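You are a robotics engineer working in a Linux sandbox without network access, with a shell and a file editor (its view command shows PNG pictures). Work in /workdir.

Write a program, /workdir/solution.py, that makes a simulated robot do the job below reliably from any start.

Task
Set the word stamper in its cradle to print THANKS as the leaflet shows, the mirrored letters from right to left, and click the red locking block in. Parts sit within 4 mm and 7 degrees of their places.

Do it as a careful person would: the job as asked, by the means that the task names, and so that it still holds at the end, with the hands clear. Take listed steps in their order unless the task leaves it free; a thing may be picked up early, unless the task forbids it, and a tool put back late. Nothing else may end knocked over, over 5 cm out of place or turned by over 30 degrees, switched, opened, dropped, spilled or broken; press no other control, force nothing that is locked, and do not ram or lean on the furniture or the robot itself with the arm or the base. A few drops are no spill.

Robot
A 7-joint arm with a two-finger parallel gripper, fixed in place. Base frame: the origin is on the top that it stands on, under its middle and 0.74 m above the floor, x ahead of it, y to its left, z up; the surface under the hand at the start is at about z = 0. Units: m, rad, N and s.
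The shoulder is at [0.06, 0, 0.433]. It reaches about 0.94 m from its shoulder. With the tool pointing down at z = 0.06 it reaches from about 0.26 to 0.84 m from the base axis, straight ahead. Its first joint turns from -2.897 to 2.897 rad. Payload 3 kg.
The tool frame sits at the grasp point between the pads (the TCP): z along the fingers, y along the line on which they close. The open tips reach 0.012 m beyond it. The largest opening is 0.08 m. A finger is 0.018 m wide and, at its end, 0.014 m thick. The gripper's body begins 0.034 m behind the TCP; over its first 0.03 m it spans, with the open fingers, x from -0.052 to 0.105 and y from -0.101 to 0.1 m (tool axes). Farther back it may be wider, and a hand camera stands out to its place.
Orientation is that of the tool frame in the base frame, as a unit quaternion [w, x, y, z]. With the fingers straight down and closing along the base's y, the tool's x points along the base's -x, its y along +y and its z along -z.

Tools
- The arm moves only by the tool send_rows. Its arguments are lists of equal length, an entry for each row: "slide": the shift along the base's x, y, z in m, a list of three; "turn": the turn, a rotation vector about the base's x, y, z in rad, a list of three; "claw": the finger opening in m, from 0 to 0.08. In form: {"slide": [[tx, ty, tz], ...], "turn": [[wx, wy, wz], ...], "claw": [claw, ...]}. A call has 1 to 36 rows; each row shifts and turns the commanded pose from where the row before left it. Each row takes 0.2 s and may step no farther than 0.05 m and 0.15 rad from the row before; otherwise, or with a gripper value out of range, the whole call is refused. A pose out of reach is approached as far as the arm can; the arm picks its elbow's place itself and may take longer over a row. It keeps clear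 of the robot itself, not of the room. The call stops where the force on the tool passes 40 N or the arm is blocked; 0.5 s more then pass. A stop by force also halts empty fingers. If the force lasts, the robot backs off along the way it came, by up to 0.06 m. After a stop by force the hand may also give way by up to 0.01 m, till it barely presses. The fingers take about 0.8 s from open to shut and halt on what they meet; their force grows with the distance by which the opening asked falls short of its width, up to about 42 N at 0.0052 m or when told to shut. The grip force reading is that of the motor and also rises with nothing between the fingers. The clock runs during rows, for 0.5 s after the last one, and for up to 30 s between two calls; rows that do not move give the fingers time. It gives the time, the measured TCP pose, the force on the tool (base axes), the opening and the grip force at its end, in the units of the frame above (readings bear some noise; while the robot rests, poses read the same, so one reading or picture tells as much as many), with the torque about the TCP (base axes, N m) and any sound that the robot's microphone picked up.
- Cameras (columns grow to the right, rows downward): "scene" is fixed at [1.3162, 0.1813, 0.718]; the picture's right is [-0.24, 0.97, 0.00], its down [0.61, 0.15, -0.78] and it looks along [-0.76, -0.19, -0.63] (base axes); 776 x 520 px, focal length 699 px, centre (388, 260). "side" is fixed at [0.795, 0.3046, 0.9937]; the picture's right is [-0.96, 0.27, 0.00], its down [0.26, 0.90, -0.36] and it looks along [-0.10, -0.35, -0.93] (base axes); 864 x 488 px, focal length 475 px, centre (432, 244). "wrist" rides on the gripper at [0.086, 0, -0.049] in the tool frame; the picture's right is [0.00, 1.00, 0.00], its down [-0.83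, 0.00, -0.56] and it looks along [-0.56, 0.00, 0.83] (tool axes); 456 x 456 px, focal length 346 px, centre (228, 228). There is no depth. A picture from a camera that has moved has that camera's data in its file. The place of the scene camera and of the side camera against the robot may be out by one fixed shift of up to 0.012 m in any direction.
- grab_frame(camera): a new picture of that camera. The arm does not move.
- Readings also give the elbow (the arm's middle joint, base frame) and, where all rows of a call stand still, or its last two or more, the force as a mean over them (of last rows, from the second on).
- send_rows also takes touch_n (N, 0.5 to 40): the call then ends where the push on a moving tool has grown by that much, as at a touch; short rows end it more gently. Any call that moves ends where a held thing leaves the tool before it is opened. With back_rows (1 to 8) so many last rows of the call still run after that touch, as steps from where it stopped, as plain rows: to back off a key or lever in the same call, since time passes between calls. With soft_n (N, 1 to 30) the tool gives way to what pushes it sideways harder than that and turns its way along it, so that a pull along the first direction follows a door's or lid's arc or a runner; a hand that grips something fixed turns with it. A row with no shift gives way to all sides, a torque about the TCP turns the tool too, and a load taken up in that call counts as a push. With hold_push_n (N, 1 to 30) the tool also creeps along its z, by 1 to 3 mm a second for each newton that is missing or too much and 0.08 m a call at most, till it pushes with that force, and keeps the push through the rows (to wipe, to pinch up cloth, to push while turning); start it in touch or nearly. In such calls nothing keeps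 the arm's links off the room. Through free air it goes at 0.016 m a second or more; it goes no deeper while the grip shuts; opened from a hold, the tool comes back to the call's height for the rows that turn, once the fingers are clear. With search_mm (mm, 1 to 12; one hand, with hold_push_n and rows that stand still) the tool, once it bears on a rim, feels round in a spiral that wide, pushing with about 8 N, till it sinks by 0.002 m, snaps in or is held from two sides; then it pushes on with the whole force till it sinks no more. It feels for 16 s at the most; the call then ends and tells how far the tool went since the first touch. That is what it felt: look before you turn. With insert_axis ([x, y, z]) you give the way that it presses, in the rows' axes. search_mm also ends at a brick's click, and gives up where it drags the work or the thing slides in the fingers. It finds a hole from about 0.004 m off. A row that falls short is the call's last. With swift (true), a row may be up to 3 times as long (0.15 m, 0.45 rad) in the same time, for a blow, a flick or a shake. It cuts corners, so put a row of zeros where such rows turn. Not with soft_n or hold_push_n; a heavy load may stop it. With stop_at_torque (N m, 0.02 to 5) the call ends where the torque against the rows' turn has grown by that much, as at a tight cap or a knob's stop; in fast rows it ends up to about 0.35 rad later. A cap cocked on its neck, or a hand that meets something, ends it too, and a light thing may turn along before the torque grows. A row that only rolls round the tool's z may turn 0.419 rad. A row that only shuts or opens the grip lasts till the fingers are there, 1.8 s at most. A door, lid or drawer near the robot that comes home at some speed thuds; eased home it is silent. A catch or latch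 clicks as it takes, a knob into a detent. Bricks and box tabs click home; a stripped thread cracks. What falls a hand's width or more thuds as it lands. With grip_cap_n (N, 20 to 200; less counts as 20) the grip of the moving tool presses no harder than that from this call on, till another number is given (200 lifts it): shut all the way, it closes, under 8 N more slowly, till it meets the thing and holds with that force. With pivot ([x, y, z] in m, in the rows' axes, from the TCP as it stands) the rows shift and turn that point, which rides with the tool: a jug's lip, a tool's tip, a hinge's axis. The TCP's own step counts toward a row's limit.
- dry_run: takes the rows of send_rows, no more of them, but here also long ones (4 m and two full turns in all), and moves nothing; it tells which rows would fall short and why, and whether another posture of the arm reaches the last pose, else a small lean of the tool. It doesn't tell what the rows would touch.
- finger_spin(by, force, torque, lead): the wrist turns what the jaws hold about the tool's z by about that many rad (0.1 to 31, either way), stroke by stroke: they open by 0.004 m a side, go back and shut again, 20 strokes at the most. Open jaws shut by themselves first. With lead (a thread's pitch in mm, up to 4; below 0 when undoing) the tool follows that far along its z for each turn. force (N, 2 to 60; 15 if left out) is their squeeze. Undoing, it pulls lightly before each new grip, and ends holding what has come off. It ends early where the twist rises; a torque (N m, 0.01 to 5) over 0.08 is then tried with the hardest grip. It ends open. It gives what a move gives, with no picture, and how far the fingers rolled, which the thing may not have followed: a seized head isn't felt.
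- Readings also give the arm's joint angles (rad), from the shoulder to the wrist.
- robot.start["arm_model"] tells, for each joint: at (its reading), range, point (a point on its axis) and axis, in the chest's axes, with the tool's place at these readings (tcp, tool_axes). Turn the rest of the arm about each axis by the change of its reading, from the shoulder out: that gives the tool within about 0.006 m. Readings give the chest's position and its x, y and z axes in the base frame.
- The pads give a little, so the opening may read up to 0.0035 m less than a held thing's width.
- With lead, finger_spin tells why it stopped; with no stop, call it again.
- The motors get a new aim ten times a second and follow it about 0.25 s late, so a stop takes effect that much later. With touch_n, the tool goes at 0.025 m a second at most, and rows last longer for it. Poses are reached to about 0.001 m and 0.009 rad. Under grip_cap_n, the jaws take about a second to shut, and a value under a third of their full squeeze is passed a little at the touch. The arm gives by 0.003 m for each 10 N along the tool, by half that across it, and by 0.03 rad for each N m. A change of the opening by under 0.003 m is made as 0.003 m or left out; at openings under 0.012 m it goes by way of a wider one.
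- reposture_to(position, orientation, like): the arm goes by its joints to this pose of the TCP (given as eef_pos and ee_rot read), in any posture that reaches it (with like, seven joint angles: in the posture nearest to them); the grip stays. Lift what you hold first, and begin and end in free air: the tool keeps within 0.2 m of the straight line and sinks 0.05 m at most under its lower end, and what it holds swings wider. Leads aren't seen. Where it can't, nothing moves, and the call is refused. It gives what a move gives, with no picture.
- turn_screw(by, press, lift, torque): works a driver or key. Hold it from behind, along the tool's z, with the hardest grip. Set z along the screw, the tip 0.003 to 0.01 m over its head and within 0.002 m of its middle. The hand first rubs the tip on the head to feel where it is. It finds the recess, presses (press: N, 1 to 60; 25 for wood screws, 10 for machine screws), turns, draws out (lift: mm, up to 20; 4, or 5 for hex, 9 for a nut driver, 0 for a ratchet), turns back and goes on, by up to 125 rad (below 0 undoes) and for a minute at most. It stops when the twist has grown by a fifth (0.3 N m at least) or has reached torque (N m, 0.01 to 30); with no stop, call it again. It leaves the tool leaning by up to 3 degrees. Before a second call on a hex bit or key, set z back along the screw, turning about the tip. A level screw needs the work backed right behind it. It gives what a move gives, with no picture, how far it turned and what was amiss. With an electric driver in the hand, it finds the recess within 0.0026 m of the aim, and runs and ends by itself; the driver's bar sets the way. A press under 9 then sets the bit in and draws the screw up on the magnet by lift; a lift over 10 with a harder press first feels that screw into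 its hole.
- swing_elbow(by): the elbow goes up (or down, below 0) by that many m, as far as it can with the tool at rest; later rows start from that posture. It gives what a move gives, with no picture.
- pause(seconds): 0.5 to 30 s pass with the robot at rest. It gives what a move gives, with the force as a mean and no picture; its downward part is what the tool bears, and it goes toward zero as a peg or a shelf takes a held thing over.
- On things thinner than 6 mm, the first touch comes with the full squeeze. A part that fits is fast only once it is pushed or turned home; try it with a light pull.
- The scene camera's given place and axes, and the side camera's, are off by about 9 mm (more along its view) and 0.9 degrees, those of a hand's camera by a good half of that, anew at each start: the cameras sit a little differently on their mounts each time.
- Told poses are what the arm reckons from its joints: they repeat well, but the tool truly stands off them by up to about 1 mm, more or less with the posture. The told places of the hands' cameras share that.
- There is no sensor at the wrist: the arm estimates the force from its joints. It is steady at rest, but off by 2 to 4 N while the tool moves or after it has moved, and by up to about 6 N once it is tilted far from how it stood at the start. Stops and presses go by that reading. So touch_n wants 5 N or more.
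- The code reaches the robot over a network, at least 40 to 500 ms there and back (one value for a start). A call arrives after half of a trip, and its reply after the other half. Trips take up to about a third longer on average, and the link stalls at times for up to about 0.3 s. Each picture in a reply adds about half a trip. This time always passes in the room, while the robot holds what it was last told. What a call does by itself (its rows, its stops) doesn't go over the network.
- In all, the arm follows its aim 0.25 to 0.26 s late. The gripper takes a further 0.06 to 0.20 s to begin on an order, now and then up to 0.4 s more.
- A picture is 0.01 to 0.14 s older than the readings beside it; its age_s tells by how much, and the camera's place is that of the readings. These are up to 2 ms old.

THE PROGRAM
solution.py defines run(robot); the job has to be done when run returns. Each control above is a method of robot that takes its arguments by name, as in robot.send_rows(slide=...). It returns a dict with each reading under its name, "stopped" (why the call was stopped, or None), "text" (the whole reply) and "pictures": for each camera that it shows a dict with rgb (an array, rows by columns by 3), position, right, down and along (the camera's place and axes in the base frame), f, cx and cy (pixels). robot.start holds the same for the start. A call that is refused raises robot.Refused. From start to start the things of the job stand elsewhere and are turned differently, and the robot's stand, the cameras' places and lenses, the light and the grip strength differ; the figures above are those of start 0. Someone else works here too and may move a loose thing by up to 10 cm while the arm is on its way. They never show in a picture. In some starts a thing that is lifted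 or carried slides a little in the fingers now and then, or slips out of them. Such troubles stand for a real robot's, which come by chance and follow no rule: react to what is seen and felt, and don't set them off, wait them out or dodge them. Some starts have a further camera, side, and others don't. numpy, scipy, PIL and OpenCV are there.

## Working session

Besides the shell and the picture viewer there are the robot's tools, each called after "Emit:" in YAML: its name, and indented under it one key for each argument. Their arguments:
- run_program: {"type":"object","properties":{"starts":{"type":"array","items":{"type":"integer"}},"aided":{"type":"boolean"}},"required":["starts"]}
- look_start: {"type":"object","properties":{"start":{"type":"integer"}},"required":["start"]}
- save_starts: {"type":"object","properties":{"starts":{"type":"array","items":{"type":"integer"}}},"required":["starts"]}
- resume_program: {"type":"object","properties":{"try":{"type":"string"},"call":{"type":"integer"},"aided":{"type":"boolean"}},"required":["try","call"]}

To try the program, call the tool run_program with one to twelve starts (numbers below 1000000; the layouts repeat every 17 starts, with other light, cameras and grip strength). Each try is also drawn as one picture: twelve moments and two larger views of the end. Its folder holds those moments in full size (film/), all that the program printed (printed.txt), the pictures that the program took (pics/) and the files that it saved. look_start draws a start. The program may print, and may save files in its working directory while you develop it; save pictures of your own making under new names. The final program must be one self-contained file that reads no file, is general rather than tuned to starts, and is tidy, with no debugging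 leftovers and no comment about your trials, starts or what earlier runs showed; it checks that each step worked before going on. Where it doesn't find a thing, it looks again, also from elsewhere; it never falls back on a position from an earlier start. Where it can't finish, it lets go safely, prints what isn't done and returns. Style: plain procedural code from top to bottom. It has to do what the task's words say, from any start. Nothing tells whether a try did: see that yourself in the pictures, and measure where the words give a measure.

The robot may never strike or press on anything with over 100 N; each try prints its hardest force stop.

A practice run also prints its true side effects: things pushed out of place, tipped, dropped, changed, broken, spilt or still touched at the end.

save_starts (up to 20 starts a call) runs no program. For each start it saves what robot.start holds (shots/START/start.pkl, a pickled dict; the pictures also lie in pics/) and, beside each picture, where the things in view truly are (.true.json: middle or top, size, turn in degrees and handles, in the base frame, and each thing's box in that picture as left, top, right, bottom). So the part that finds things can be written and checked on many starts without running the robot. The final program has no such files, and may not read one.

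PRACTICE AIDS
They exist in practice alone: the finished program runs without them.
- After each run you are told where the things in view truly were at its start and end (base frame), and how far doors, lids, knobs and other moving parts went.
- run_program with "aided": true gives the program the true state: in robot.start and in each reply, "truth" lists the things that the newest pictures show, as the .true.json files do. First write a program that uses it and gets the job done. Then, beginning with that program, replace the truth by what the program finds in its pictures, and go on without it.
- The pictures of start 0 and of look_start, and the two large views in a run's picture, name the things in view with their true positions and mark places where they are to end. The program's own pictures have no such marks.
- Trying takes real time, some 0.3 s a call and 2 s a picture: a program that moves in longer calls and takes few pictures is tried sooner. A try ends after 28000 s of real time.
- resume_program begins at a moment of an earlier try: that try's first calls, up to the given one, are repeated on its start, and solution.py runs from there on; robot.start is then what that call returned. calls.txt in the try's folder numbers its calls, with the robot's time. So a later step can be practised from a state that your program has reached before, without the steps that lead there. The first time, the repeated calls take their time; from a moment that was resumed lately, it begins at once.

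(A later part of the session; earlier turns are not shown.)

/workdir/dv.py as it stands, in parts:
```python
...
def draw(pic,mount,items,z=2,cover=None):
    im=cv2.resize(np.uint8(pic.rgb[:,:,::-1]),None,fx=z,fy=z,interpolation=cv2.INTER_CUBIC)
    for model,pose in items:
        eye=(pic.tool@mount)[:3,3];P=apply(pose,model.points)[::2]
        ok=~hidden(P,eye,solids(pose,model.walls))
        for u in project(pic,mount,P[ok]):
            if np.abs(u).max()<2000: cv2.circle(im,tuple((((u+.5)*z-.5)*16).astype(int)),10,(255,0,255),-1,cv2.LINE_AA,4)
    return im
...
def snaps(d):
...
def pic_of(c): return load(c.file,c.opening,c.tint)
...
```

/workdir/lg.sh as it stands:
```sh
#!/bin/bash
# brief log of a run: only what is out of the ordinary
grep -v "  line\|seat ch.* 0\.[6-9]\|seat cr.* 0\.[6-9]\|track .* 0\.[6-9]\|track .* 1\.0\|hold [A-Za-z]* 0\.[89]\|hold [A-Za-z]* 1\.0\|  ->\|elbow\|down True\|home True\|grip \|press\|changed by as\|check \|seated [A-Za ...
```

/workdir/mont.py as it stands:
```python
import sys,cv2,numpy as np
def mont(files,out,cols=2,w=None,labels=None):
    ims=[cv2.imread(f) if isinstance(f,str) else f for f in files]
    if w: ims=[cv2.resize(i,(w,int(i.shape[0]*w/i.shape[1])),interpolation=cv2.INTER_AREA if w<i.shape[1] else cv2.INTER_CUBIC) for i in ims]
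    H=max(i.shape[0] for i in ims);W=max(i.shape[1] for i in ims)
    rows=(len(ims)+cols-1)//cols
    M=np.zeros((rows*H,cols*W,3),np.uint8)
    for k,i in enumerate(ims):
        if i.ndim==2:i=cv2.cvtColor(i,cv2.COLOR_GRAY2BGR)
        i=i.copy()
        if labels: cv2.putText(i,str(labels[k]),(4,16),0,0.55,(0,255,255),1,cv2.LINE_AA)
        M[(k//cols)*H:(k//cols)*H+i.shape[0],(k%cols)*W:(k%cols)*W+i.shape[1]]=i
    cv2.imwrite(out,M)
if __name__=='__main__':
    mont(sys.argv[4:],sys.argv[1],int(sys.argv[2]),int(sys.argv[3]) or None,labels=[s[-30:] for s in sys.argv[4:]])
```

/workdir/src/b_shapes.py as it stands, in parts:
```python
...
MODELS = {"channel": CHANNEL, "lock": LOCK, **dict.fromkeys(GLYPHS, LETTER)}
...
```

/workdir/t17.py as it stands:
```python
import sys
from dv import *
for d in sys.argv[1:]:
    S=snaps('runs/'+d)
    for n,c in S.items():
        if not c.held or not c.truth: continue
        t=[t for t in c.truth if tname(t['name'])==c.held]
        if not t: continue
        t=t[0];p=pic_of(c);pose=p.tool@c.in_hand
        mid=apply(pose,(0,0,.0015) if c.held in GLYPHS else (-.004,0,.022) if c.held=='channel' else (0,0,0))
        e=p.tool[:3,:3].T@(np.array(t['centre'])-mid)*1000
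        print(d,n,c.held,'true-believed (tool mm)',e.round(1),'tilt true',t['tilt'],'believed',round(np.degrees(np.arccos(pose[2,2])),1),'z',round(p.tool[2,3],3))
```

```bash
cd /workdir; ./lg.sh runs/012_start3 | head -90; echo; ./lg.sh runs/012_start4 | head -70
```

```text
[11] mount [ 1.6  2.3  6.2  0.3 -0.1  0.3] cradle [600.   54.7  -0.1   0.1   0.3 180. ] 11 0.22951330418437652
[11] plan channel [ 0.24  0.73  0.04  0.    0.   -0.29] 0.046799999999999994 False
[15] seat cradle 0.58 [-0.3  0.3 -0.  -0.   0.   0. ]
[16] hold channel 0.15 [-0.1 -0.4  0.2 -0.1 -0.   0.1]
[16]    slid? 0.89 [-0.1  0.   6.1  0.1  1.3  0.1]
[17] plan T [-0.11  0.3   0.02 -0.    0.    0.29] 0.0382 False
[23] plan H [-0.03  0.4   0.02 -0.   -0.    0.79] 0.0382 False
[29] plan A [ 0.04  0.69  0.02  0.    0.   -1.27] 0.0322 False
[35] plan N [ 0.23  0.43  0.02  0.    0.   -0.23] 0.0382 False
[41] plan K [ 0.25  0.5   0.02 -0.17  0.01  1.5 ] 0.0282 [0.35 0.59 0.02 0.   0.17 0.  ]
[45] hold K 0.43 [ 0. -0.  0.  0.  0.  0.]
[45]    slid? 0.43 [ 0.2 -0.  -0.1  0.   0.1  0. ]
[45] plan K [ 0.35  0.59  0.02 -0.    0.    1.58] 0.0382 False
[49] hold K 0.21 [ 0.  -0.  -0.1 -0.   0.  -0. ]
[49]    slid? 0.77 [-0.3 -0.   3.3 -0.   1.6  0. ]
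[50] hold K 0.76 [ 0.1 -0.  -0.  -0.   0.   0. ]
[50]    slid? 0.75 [ 0.2 -0.  -0.1 -0.   0.   0. ]
[51] plan S [-0.06  0.54  0.02 -0.   -0.    1.55] 0.0382 False
[55] hold S 0.76 [-0.1 -0.   0.1 -0.   0.  -0. ]
[55]    slid? 0.76 [-0.2 -0.   0.2 -0.   0.1 -0. ]
[56] hold S 0.74 [-0. -0.  0. -0.  0. -0.]
[56]    slid? 0.75 [-0. -0.  0. -0.  0. -0.]
[57] plan lock [-0.19  0.53  0.02 -0.15  0.08  1.09] 0.037 [0.35 0.59 0.02 0.   0.17 0.  ]
[61] plan lock [ 0.37  0.59  0.02 -0.84  0.02  1.55] 0.038 [0.35 0.61 0.02 0.   0.56 3.14]
[65] hold lock 0.58 [ 0.  -0.1 -0.1  0.   0.  -0. ]
[65]    slid? 0.58 [ 0.1 -0.  -0.2  0.   2.4 -0. ]
[65] plan lock [ 0.35  0.59  0.02  0.    0.   -0.  ] 0.038 False
[71] hold lock 0.64 [-0.3 -0.1 -0.2  0.  -0.  -0. ]
[71]    slid? 0.78 [-1.7 -0.1  0.2  0.   1.8 -0. ]
[71] plan lock [ 0.37  0.59  0.02 -0.84  0.01  1.56] 0.03 [ 0.35  0.61  0.02 -0.    0.56  3.14]
[72] plan lock [ 0.35  0.59  0.02  0.   -0.    1.57] 0.03 [ 0.4   0.59  0.02  0.   -0.    1.57]
[73] plan lock [ 0.37  0.59  0.02 -0.84  0.02  1.54] 0.03 [0.35 0.61 0.02 0.   0.56 3.14]
[74] plan lock [0.35 0.59 0.02 0.   0.   1.57] 0.03 [0.4  0.59 0.02 0.   0.   1.57]
[75] plan lock [ 0.37  0.59  0.02 -0.84  0.02  1.54] 0.03 [0.35 0.61 0.02 0.   0.56 3.14]
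[76] plan lock [0.35 0.59 0.02 0.   0.   1.57] 0.03 [0.4  0.59 0.02 0.   0.   1.57]
[77] plan lock [ 0.37  0.59  0.02 -0.84  0.02  1.54] 0.03 [0.35 0.61 0.02 0.   0.56 3.14]
[78] plan lock [ 0.35  0.59  0.02  0.   -0.    1.57] 0.03 [ 0.4   0.59  0.02  0.   -0.    1.57]
[79] plan lock [ 0.37  0.59  0.02 -0.84  0.02  1.55] 0.03 [0.35 0.61 0.02 0.   0.56 3.14]
[80] plan lock [ 0.35  0.59  0.02 -0.    0.    1.57] 0.03 [ 0.4   0.59  0.02 -0.    0.    1.57]
[81] plan lock [ 0.37  0.59  0.02 -0.84  0.03  1.54] 0.03 [0.35 0.61 0.02 0.   0.56 3.14]
[82] plan lock [ 0.35  0.59  0.02  0.   -0.    1.57] 0.03 [ 0.4   0.59  0.02  0.   -0.    1.57]
[83] plan lock [ 0.37  0.59  0.02 -0.84  0.02  1.54] 0.03 [0.35 0.61 0.02 0.   0.56 3.14]
[84] plan lock [ 0.35  0.59  0.02 -0.   -0.    1.57] 0.03 [ 0.4   0.59  0.02 -0.   -0.    1.57]
[85] plan lock [ 0.37  0.59  0.02 -0.84  0.02  1.54] 0.03 [0.35 0.61 0.02 0.   0.56 3.14]
[86] plan lock [ 0.35  0.59  0.02  0.   -0.    1.57] 0.03 [ 0.4   0.59  0.02  0.   -0.    1.57]
[87] plan lock [ 0.37  0.59  0.02 -0.84  0.02  1.54] 0.03 [ 0.35  0.61  0.02 -0.    0.56  3.14]
[88] plan lock [0.35 0.59 0.02 0.   0.   1.57] 0.03 [0.4  0.59 0.02 0.   0.   1.57]
[89] plan lock [ 0.37  0.59  0.02 -0.84  0.02  1.54] 0.03 [0.35 0.61 0.02 0.   0.56 3.14]
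[90] plan lock [ 0.35  0.59  0.02  0.   -0.    1.57] 0.03 [ 0.4   0.59  0.02  0.   -0.    1.57]
[91] plan lock [ 0.37  0.59  0.02 -0.84  0.03  1.54] 0.03 [0.35 0.61 0.02 0.   0.56 3.14]
[92] plan lock [ 0.35  0.59  0.02 -0.   -0.    1.57] 0.03 [ 0.4   0.59  0.02 -0.   -0.    1.57]

[11] mount [ 1.7 -4.  -4.2 -0.3  0.2 -0.1] cradle [ 649.9  -45.     0.3    0.    -0.3 -179.9] 11 0.22296770095416982
[11] plan channel [-0.3   0.67  0.04 -0.   -0.    0.5 ] 0.046799999999999994 False
[12] plan channel [-0.27  0.77  0.04  0.   -0.    0.49] 0.03779999999999999 False
[16] seat cradle 0.58 [ 0.4  0.2  0.1  0.  -0.   0.1]
[18] plan T [ 0.06  0.37  0.02  0.    0.   -0.06] 0.0382 False
[24] plan H [-0.28  0.46  0.02  0.    0.    2.2 ] 0.0322 False
[29] seat channel 0.55 [ 0.  -0.5 -0.2  0.  -0.   0.3]
[30] plan A [-0.14  0.75  0.02 -0.    0.    2.93] 0.0382 False
[34] hold A 0.2 [ 0.  -0.1  0.   0.   0.  -0. ]
[34]    slid? 0.9 [ 0.1 -0.   1.4  0.   1.  -0. ]
[36] plan N [-0.45  0.48  0.02 -0.    0.   -0.42] 0.0342 [ 0.17  0.62  0.02 -0.    0.    0.  ]
[40] hold N 0.72 [-0.  -0.   0.1  0.  -0.  -0. ]
[40]    slid? 0.73 [-0.1 -0.   0.1  0.  -0.1 -0. ]
[40] plan N [0.17 0.62 0.02 0.   0.   1.57] 0.0382 False
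[45] hold N 0.73 [ 0.   0.1 -0.  -0.   0.   0. ]
[45]    slid? 0.73 [ 0.1  0.1 -0.1 -0.   0.1  0. ]
[46] plan K [0.19 0.48 0.02 0.   0.   1.03] 0.0382 [ 0.22  0.59  0.02 -0.   -0.    0.  ]
[49] DROP K [ 586.7  109.2   90.2   67.  -166.8    0.2] 283.8 0.0 stopped in row 8: the held thing left the tool; the commande
[49] LOST K
[50] search K [0.587 0.109 0.013] {'K'} [array([0.764, 0.258, 0.013])]
[50] plan K [ 0.21  0.5   0.02 -0.    0.    0.82] 0.0382 [0.22 0.59 0.02 0.   0.   0.  ]
[54] plan K [0.22 0.59 0.02 0.   0.   3.14] 0.0382 False
[59] hold K 0.77 [ 0.2  0.  -0.1 -0.   0.   0. ]
[59]    slid? 0.78 [ 0.5  0.  -0.2 -0.   0.   0. ]
[60] plan S [-0.29  0.56  0.02  0.    0.    1.86] 0.0342 [ 0.17  0.59  0.02 -0.    0.    0.  ]
[64] hold S 0.76 [-0.1  0.1  0.1 -0.  -0.   0. ]
[64]    slid? 0.77 [-0.3  0.1  0.1 -0.  -0.1  0. ]
[64] plan S [ 0.17  0.59  0.02 -0.    0.    1.57] 0.0382 False
[68] hold S 0.2 [ 0.1  0.1  0.1 -0.   0.   0. ]
[68]    slid? 0.83 [-0.1  0.   2.3 -0.   1.5  0. ]
[69] hold S 0.78 [ 0.  0. -0. -0. -0.  0.]
[69]    slid? 0.78 [ 0.2  0.  -0.1 -0.  -0.2  0. ]
[70] plan lock [-0.04  0.71  0.02  0.    0.   -0.18] 0.029 [0.17 0.59 0.02 0.   0.   0.  ]
[74] plan lock [ 0.17  0.6   0.02 -0.    0.56  3.14] 0.038 [ 0.2   0.59  0.02 -0.84  0.03  1.54]
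[78] plan lock [ 0.18  0.59  0.02  0.   -0.    1.57] 0.038 False
[82] hold lock 0.21 [ 0.1 -0.1  0.1  0.   0.  -0. ]
[82]    slid? 0.83 [-0.7 -0.1  3.8 -0.   3.7  0. ]
[83] down False [-0.8 -0.2  8.7 -0.1 -0.2  0.1] [0.2, 1.4, -0.2]
[86] hold lock 0.22 [-0.   0.1 -0.  -0.  -0.   0. ]
[86]    slid? 0.83 [-1.6  0.3 -0.7  0.  -1.3 -0. ]
[86] plan lock [ 0.19  0.59  0.02 -0.84  0.02  1.55] 0.03 [0.17 0.61 0.02 0.   0.56 3.14]
[87] plan lock [ 0.17  0.59  0.02 -0.    0.    1.57] 0.03 [ 0.27  0.59  0.02 -0.    0.    1.57]
[88] plan lock [ 0.19  0.59  0.02 -0.84  0.03  1.54] 0.03 [0.17 0.61 0.02 0.   0.56 3.14]
[89] plan lock [ 0.17  0.59  0.02 -0.    0.    1.57] 0.03 [ 0.27  0.59  0.02 -0.    0.    1.57]
[90] plan lock [ 0.19  0.59  0.02 -0.84  0.03  1.54] 0.03 [ 0.17  0.61  0.02 -0.    0.56  3.14]
[91] plan lock [0.17 0.59 0.02 0.   0.   1.57] 0.03 [0.27 0.59 0.02 0.   0.   1.57]
[92] plan lock [ 0.19  0.59  0.02 -0.84  0.03  1.54] 0.03 [0.17 0.61 0.02 0.   0.56 3.14]
[93] plan lock [ 0.17  0.59  0.02  0.   -0.    1.57] 0.03 [ 0.27  0.59  0.02 -0.   -0.    1.57]
[94] plan lock [ 0.19  0.59  0.02 -0.84  0.02  1.55] 0.03 [0.17 0.61 0.02 0.   0.56 3.14]
[95] plan lock [ 0.17  0.59  0.02 -0.   -0.    1.57] 0.03 [ 0.27  0.59  0.02 -0.   -0.    1.57]
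[96] plan lock [ 0.18  0.58  0.02  0.    0.   -0.02] 0.038 False
[101] down False [-0.2  0.1  9.1 -0.3 -0.1 -0.1] [1.1, 0.7, 0.2]
[103] down False [-0.9  0.7  9.1 -0.2 -0.   0.2] [-0.4, 1.8, -0.1]
[105] down False [-2.2  0.2  8.5 -0.1  0.1 -0.1] [0.6, 1.3, 1.6]
[106] seat channel 0.54 [ 1.5  0.1 -0.9  0.  -0.  -0.1]
[108] plan lock [ 0.17  0.59  0.02 -0.   -0.    0.  ] 0.038 False
[111] sound heard: thud
[111] DROP lock [693.9   8.9 119.9 157.4 -87.3  -0.2] 713.9 0.0 stopped in row 27: the held thing left the tool; the command
[111] LOST lock
[112] search lock [0.692 0.012 0.012] {'E', 'lock'} []
[112] plan lock [ 0.06  0.62  0.02 -0.32 -0.15  2.  ] 0.029 [0.17 0.65 0.02 0.   0.35 0.  ]
[115] DROP lock [ 696.6   99.5   89.7   38.8 -159.5    2.3] 746.3 0.0 stopped in row 23: the held thing left the tool; the command
[115] LOST lock
[116] search lock [0.698 0.1   0.009] {'lock'} []
[116] plan lock [0.17 0.72 0.02 0.55 0.11 1.77] 0.038 [ 0.2   0.62  0.02 -0.84  0.02  1.54]
[120] plan lock [0.18 0.62 0.02 0.   0.   1.56] 0.038 False
[124] hold lock 0.75 [ 0.1 -0.1  0.1 -0.  -0.  -0. ]
[124]    slid? 0.85 [-0.3 -0.  -0.4 -0.   3.  -0. ]
[124] seat channel 0.37 [ 2.5  1.1  0.1  0.  -0.   2.3]
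[125] hold lock 0.76 [-0.2  0.   0.2 -0.   0.  -0. ]
```

```bash
cd /workdir; awk -F'[][]' '$2>=81 && $2<=85 || $2>=96' runs/012_start4/log.txt | grep -v "line\|elbow\|  ->" | cut -c1-130 | head -120; python t17.py 012_start4 | grep lock | cut -c5-
```

```text
[82] hold lock 0.21 [ 0.1 -0.1  0.1  0.   0.  -0. ]
[82]    slid? 0.83 [-0.7 -0.1  3.8 -0.   3.7  0. ]
[82] seat channel 0.82 [ 0.4  0.1 -0.1 -0.   0.  -0. ]
[83] hold lock 0.8 [ 0.1 -0.  -0.1  0.   0.  -0. ]
[83] seat channel 0.83 [ 0.1 -0.2 -0.1 -0.   0.  -0.1]
[83] short stopped in row 5: the force on the tool changed by as much as was aske [ 0.4 -0.2 -6.3  0.1 -0.2 -0.1] [0.2, 1.4, -0.2]
[83] down False [-0.8 -0.2  8.7 -0.1 -0.2  0.1] [0.2, 1.4, -0.2]
[84] hold lock 0.84 [ 0.1 -0.  -0.  -0.  -0.   0. ]
[84] seat channel 0.79 [ 0.1 -0.1 -0.1 -0.   0.   0.1]
[85] hold lock 0.83 [ 0.1 -0.  -0.  -0.   0.   0. ]
[85] seat channel 0.81 [-0.1  0.1  0.  -0.   0.   0. ]
[85] down True [-0.   0.1  2.3 -0.1 -0.2 -0. ] [0.8, 1.0, 0.4]
[85] home True [-0.2  0.2  0.4 -0.1 -0.1 -0. ] [1.0, 1.5, 1.0]
[85] press [ 0.3  0.  -0.   0.   0.   0. ] [-0.6, 1.7, 5.3]
[85] press [ 0.6 -0.2  0.3 -0.   0.2  0. ] [0.0, 1.9, 7.9]
[85] press [ 1.1 -0.2  0.6 -0.   0.2  0. ] [0.6, 2.3, 8.4]
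[85] press [ 1.  -0.2  0.6 -0.   0.3  0. ] [1.6, 2.6, 10.2]
[85] press [ 1.1 -0.1  0.7 -0.   0.6 -0. ] [2.3, 2.5, 13.8]
[85] press [ 1.  -0.1  0.7 -0.   0.6 -0. ] [2.4, 2.7, 15.2]
[85] press [ 0.8  0.1  0.9 -0.   0.6 -0. ] [2.2, 2.0, 19.0]
[85] press [ 1.5  0.3  0.9 -0.1  0.6  0. ] [2.0, 1.7, 21.3]
[85] press [ 1.1  0.4  0.9 -0.2  0.9  0. ] [3.5, 2.7, 23.0]
[85] press [ 0.5  0.2  1.9 -0.2  1.   0. ] [3.9, 1.6, 23.9]
[85] press [ 0.9  0.2  2.7 -0.2  1.   0. ] [4.7, 1.4, 24.4]
[85] press [ 1.3  0.2  3.4 -0.2  1.   0. ] [4.4, 1.5, 26.7]
[85] press [ 1.2  0.2  3.4 -0.2  1.1  0. ] [5.1, 1.7, 29.3]
[85] press [ 1.2  0.1  3.5 -0.3  1.3  0. ] [6.7, 1.1, 30.6]
[96] plan lock [ 0.18  0.58  0.02  0.    0.   -0.02] 0.038 False
[98] track lock 0.89 [ 0.5  0.1  0.  -0.   0.   0.5]
[98] track lock 0.89 [-0.5 -0.   0.3 -0.  -0.  -0.2]
[98] grip lock 0.0231 29.8 [0.8, 0.8, 1.3] [ 0.5 -0.5 -0.   0.3  0.1 -0.1]
[100] hold lock 0.91 [-0.1 -0.  -0.  -0.  -0.   0. ]
[100] seat channel 0.83 [-0.1  0.6  0.1 -0.   0.  -0.1]
[101] hold lock 0.87 [ 0.1 -0.1 -0.  -0.  -0.   0. ]
[101] seat channel 0.84 [ 0.2 -0.3  0.  -0.   0.   0. ]
[101] short stopped in row 5: the force on the tool changed by as much as was aske [ 0.3  0.2 -6.6  0.3 -0.1  0.1] [1.1, 0.7, 0.2]
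[101] down False [-0.2  0.1  9.1 -0.3 -0.1 -0.1] [1.1, 0.7, 0.2]
[102] hold lock 0.85 [ 0.1 -0.1 -0.1  0.  -0.  -0. ]
[102] seat channel 0.81 [-0.  0. -0. -0.  0.  0.]
[103] hold lock 0.84 [ 0.1 -0.1 -0.1  0.  -0.  -0. ]
[103] seat channel 0.81 [-0.1  0.1 -0.  -0.   0.   0. ]
[103] short stopped in row 6: the force on the tool changed by as much as was aske [ 0.9  0.7 -6.5  0.2 -0.  -0.2] [-0.4, 1.8, -0.
[103] down False [-0.9  0.7  9.1 -0.2 -0.   0.2] [-0.4, 1.8, -0.1]
[104] hold lock 0.86 [ 0.1 -0.  -0.1 -0.  -0.   0. ]
[104] seat channel 0.8 [ 0.3  0.1 -0.1 -0.   0.  -0. ]
[105] hold lock 0.8 [ 0.2 -0.1 -0.1 -0.  -0.  -0. ]
[105] seat channel 0.81 [ 0.6 -0.2 -0.5 -0.  -0.   0. ]
[105] short stopped in row 6: the force on the tool changed by as much as was aske [ 0.1  0.2 -5.3  0.1  0.1  0.1] [0.6, 1.3, 1.6]
[105] down False [-2.2  0.2  8.5 -0.1  0.1 -0.1] [0.6, 1.3, 1.6]
[106] hold lock 0.85 [ 0.1 -0.  -0.1 -0.  -0.   0. ]
[106] seat channel 0.54 [ 1.5  0.1 -0.9  0.  -0.  -0.1]
[107] hold lock 0.87 [ 0.1 -0.  -0.1 -0.  -0.   0. ]
[107] seat channel 0.42 [ 2.2  0.9 -0.1  0.  -0.   2.1]
[108] hold lock 0.93 [-0.2  0.1  0.  -0.  -0.   0. ]
[108] plan lock [ 0.17  0.59  0.02 -0.   -0.    0.  ] 0.038 False
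[110] track lock 0.92 [ 0.6  0.1  0.1 -0.   0.   0.1]
[110] track lock 0.87 [-0.8 -0.   0.5 -0.  -0.  -0.1]
[110] grip lock 0.0231 30.0 [-0.1, 2.6, 1.4] [-0.2  0.3  0.1 -0.   0.5  0.1]
[111] sound heard: thud
[111] DROP lock [693.9   8.9 119.9 157.4 -87.3  -0.2] 713.9 0.0 stopped in row 27: the held thing left the tool; the command
[111] LOST lock
[112] search lock [0.692 0.012 0.012] {'E', 'lock'} []
[112] plan lock [ 0.06  0.62  0.02 -0.32 -0.15  2.  ] 0.029 [0.17 0.65 0.02 0.   0.35 0.  ]
[114] track lock 0.94 [ 0.   0.2 -0.5 -0.2  0.   0. ]
[114] track lock 0.83 [ 0.4 -0.1  0.3  0.   0.   0. ]
[114] grip lock 0.0233 30.4 [0.6, 1.9, 0.4] [ 0.6  0.7  0.3 -0.  -0.   0.2]
[115] DROP lock [ 696.6   99.5   89.7   38.8 -159.5    2.3] 746.3 0.0 stopped in row 23: the held thing left the tool; the command
[115] LOST lock
[116] search lock [0.698 0.1   0.009] {'lock'} []
[116] plan lock [0.17 0.72 0.02 0.55 0.11 1.77] 0.038 [ 0.2   0.62  0.02 -0.84  0.02  1.54]
[118] track lock 0.87 [ 0.4 -0.  -1.  -0.1  0.   0. ]
[118] track lock 0.84 [0.2 0.  1.4 0.  0.  0. ]
[118] grip lock 0.0231 30.2 [0.6, 1.4, 0.5] [-0.4  0.7 -1.  -0.  -0.1 -0. ]
[120] hold lock 0.98 [-0.  -0.1 -0.   0.   0.  -0. ]
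[120] plan lock [0.18 0.62 0.02 0.   0.   1.56] 0.038 False
[122] track lock 0.96 [ 0.5  0.1  0.   0.  -0.  -0.1]
[122] track lock 0.93 [-0.8 -0.1  0.6  0.  -0.  -0.1]
[122] grip lock 0.0231 30.3 [-0.8, 1.1, 0.2] [-0.1  0.2  0.6 -0.1  0.1 -0.1]
[124] hold lock 0.75 [ 0.1 -0.1  0.1 -0.  -0.  -0. ]
[124]    slid? 0.85 [-0.3 -0.  -0.4 -0.   3.  -0. ]
[124] seat channel 0.37 [ 2.5  1.1  0.1  0.  -0.   2.3]
[125] hold lock 0.76 [-0.2  0.   0.2 -0.   0.  -0. ]
[125]    slid? 0.8 [-1.1  0.   0.6 -0.   0.8  0. ]
[125] plan lock [ 0.17  0.59  0.02  0.   -0.    0.  ] 0.038 False
[127] track lock 0.9 [ 0.9  0.1 -0.  -0.   0.  -0.3]
[127] track lock 0.81 [-0.8 -0.1  0.4 -0.  -0.  -0.1]
[127] grip lock 0.0231 30.2 [0.0, 2.3, 0.7] [ 0.5 -0.4 -0.5  0.  -0.3  0.1]
[129] hold lock 0.78 [ 0.  -0.1 -0.  -0.   0.   0. ]
[129]    slid? 0.79 [ 0.3 -0.  -0.2 -0.  -0.1  0. ]
[129] seat channel 0.37 [ 2.4  1.1  0.2  0.  -0.   2.2]
[130] hold lock 0.94 [-0.2  0.1  0.1 -0.  -0.   0. ]
[130] plan lock [ 0.18  0.59  0.02  0.   -0.   -0.  ] 0.038 False
[132] track lock 0.88 [ 0.3  0.3  0.  -0.   0.   0.5]
[132] track lock 0.88 [-0.3 -0.1  0.1 -0.  -0.  -0.2]
[132] grip lock 0.0231 30.0 [0.6, 2.9, 0.8] [ 0.4 -0.2  0.1  0.1 -0.2  0. ]
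[134] hold lock 0.95 [ 0.  0. -0. -0. -0.  0.]
[134] seat channel 0.39 [ 2.6  1.3  0.1  0.  -0.   2.2]
[135] hold lock 0.1 [-0.   0.1  0.  -0.  -0.   0. ]
[135]    slid? 0.97 [-0.9  0.1  2.8 -0.   0.2  0. ]
[135] plan lock [ 0.18  0.59  0.02  0.   -0.   -0.  ] 0.038 False
[137] track lock 0.94 [ 0.5  0.2 -0.  -0.   0.   0.4]
[137] track lock 0.89 [-0.4 -0.1  0.1 -0.  -0.  -0.1]
[137] grip lock 0.0231 29.9 [0.4, 1.0, 0.5] [-0.8 -0.2  0.3 -0.1  0.1 -0.3]
[139] hold lock 0.9 [-0.  0.  0. -0. -0.  0.]
[139] seat channel 0.38 [2.3 1.1 0.1 0.  0.  2.1]
[140] hold lock 0.96 [-0.2  0.2  0.1 -0.   0.   0. ]
[140] plan lock [ 0.18  0.59  0.02  0.   -0.   -0.  ] 0.038 False
[142] track lock 0.92 [ 0.4  0.  -0.  -0.   0.   0.5]
[142] track lock 0.91 [-0.4 -0.   0.2 -0.  -0.  -0.3]
[142] grip lock 0.0231 30.2 [0.8, 1.3, 0.0] [-0.2  0.1  0.2  0.2 -0.2  0. ]
[144] hold lock 0.88 [ 0. -0. -0. -0. -0.  0.]
[144] seat channel 0.38 [2.3 0.8 0.1 0.  0.  1.9]
[145] hold lock 0.96 [-0.2  0.1  0.1 -0.  -0.   0. ]
[145] plan lock [ 0.17  0.59  0.02  0.   -0.   -0.  ] 0.038 False
[147] track lock 0.94 [ 0.6 -0.1 -0.1 -0.   0.  -0. ]
[147] track lock 0.9 [-0.4  0.   0.1 -0.  -0.  -0.3]
[147] grip lock 0.0231 29.9 [-0.3, 1.8, -0.2] [-0.8 -0.4  0.1  0.3  0.  -0.3]
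[148] DROP lock [ 678.9   37.9  118.   125.7 -128.5    0.4] 1004.6 0.0 stopped in row 20: the held thing left the tool; the comman
[148] LOST lock
[149] search lock [0.679 0.041 0.012] {'lock'} [array([0.768, 0.252, 0.013])]
start4 73 lock true-believed (tool mm) [-0.4 -0.   1.4] tilt true 90 believed 90.0 z 0.019
start4 74 lock true-believed (tool mm) [-0.3  0.2  0.9] tilt true 90 believed 89.7 z 0.048
start4 77 lock true-believed (tool mm) [2.8 0.2 0.1] tilt true 90 believed 89.8 z 0.021
start4 78 lock true-believed (tool mm) [ 1.6 -0.6  0.1] tilt true 170 believed 9.9 z 0.052
start4 81 lock true-believed (tool mm) [ 0.8 -0.8  1.3] tilt true 180 believed 0.1 z 0.027
start4 82 lock true-believed (tool mm) [0.6 0.  5.8] tilt true 178 believed 0.1 z 0.113
start4 83 lock true-believed (tool mm) [ 1.  -0.2  1.6] tilt true 178 believed 0.4 z 0.094
start4 84 lock true-believed (tool mm) [1.3 0.5 1.5] tilt true 178 believed 0.1 z 0.099
start4 85 lock true-believed (tool mm) [0.3 0.  1.6] tilt true 178 believed 0.4 z 0.094
start4 86 lock true-believed (tool mm) [ 0.5 -0.1 -0.4] tilt true 176 believed 179.9 z 0.059
start4 99 lock true-believed (tool mm) [ 0.7 -0.3  0.9] tilt true 180 believed 0.3 z 0.026
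start4 100 lock true-believed (tool mm) [ 1.2 -0.   1.1] tilt true 179 believed 0.2 z 0.112
start4 101 lock true-believed (tool mm) [0.6 0.8 0.9] tilt true 179 believed 0.2 z 0.089
start4 102 lock true-believed (tool mm) [0.7 0.6 1.5] tilt true 180 believed 0.4 z 0.095
start4 103 lock true-believed (tool mm) [ 1.  -0.1  1.5] tilt true 180 believed 0.3 z 0.09
start4 104 lock true-believed (tool mm) [ 0.2 -0.4  0.9] tilt true 180 believed 0.2 z 0.095
start4 105 lock true-believed (tool mm) [0.7 0.5 1. ] tilt true 180 believed 0.2 z 0.09
start4 106 lock true-believed (tool mm) [ 0.4 -0.   1.6] tilt true 179 believed 0.2 z 0.097
start4 107 lock true-believed (tool mm) [ 0.4 -0.1  1.2] tilt true 180 believed 0.2 z 0.096
start4 108 lock true-believed (tool mm) [0.9 0.2 1.4] tilt true 179 believed 0.3 z 0.055
start4 111 lock true-believed (tool mm) [-0.4 -0.2  1. ] tilt true 180 believed 0.5 z 0.026
start4 115 lock true-believed (tool mm) [0.5 0.2 1.8] tilt true 90 believed 89.9 z 0.019
start4 119 lock true-believed (tool mm) [ 2.6 -0.3  0.3] tilt true 90 believed 90.0 z 0.022
start4 120 lock true-believed (tool mm) [ 1.8 -0.2 -0.3] tilt true 10 believed 10.0 z 0.052
start4 123 lock true-believed (tool mm) [ 0.9 -0.1  1.3] tilt true 0 believed 0.1 z 0.026
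start4 124 lock true-believed (tool mm) [ 0.4 -0.4  1.3] tilt true 0 believed 0.0 z 0.122
start4 125 lock true-believed (tool mm) [0.2 0.  1.7] tilt true 0 believed 0.3 z 0.053
start4 128 lock true-believed (tool mm) [-0.1  0.4  0.9] tilt true 0 believed 0.3 z 0.026
start4 129 lock true-believed (tool mm) [0.9 0.3 1.4] tilt true 0 believed 0.3 z 0.123
start4 130 lock true-believed (tool mm) [0.3 0.2 1.3] tilt true 0 believed 0.4 z 0.056
start4 133 lock true-believed (tool mm) [0.6 0.2 0.6] tilt true 0 believed 0.2 z 0.025
start4 134 lock true-believed (tool mm) [0.5 0.3 1.5] tilt true 0 believed 0.1 z 0.123
start4 135 lock true-believed (tool mm) [ 0.6 -0.3  3.6] tilt true 1 believed 0.2 z 0.055
start4 138 lock true-believed (tool mm) [ 0.  -0.1  0.7] tilt true 0 believed 0.2 z 0.025
start4 139 lock true-believed (tool mm) [0.7 0.4 0.9] tilt true 1 believed 0.4 z 0.12
start4 140 lock true-believed (tool mm) [-0.1 -0.   0.6] tilt true 0 believed 0.2 z 0.055
start4 143 lock true-believed (tool mm) [ 0.6 -0.2  0.7] tilt true 0 believed 0.3 z 0.026
start4 144 lock true-believed (tool mm) [ 0.6 -0.2  0.8] tilt true 0 believed 0.2 z 0.12
start4 145 lock true-believed (tool mm) [ 0.8 -0.4  1.5] tilt true 0 believed 0.3 z 0.055
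start4 148 lock true-believed (tool mm) [0.2 0.3 1. ] tilt true 0 believed 0.3 z 0.026
start4 152 lock true-believed (tool mm) [-1.1 -0.4  2.2] tilt true 90 believed 90.0 z 0.02
start4 153 lock true-believed (tool mm) [-0.2  0.1  2.1] tilt true 10 believed 10.1 z 0.055
start4 156 lock true-believed (tool mm) [-0.4  0.2  1.2] tilt true 0 believed 0.1 z 0.026
start4 157 lock true-believed (tool mm) [-0.2 -0.4  1.5] tilt true 0 believed 0.4 z 0.119
start4 158 lock true-believed (tool mm) [0.4 0.1 1.9] tilt true 0 believed 0.3 z 0.055
```

```bash
cd /workdir; cat > t18.py <<'E'
import sys
from dv import *
ims=[];lab=[]
for a in sys.argv[1:]:
    d,ns=a.split(':');S=snaps('runs/'+d)
    for n in ns.split(','):
        c=S[int(n)];p=pic_of(c)
        items=[(MODELS[k],v) for k,v in c.poses.items() if k!=c.held]
        if c.held: items.append((MODELS[c.held],p.tool@c.in_hand))
        ims.append(cv2.resize(draw(p,c.mount,items,z=2),(500,500),interpolation=cv2.INTER_AREA));lab.append(d+':'+n)
mont(ims,'v/snaps.png',min(4,len(ims)),None,lab)
E
python t18.py 012_start4:82,83,100,101,105,106,124,125
```

```text
(no output)
```

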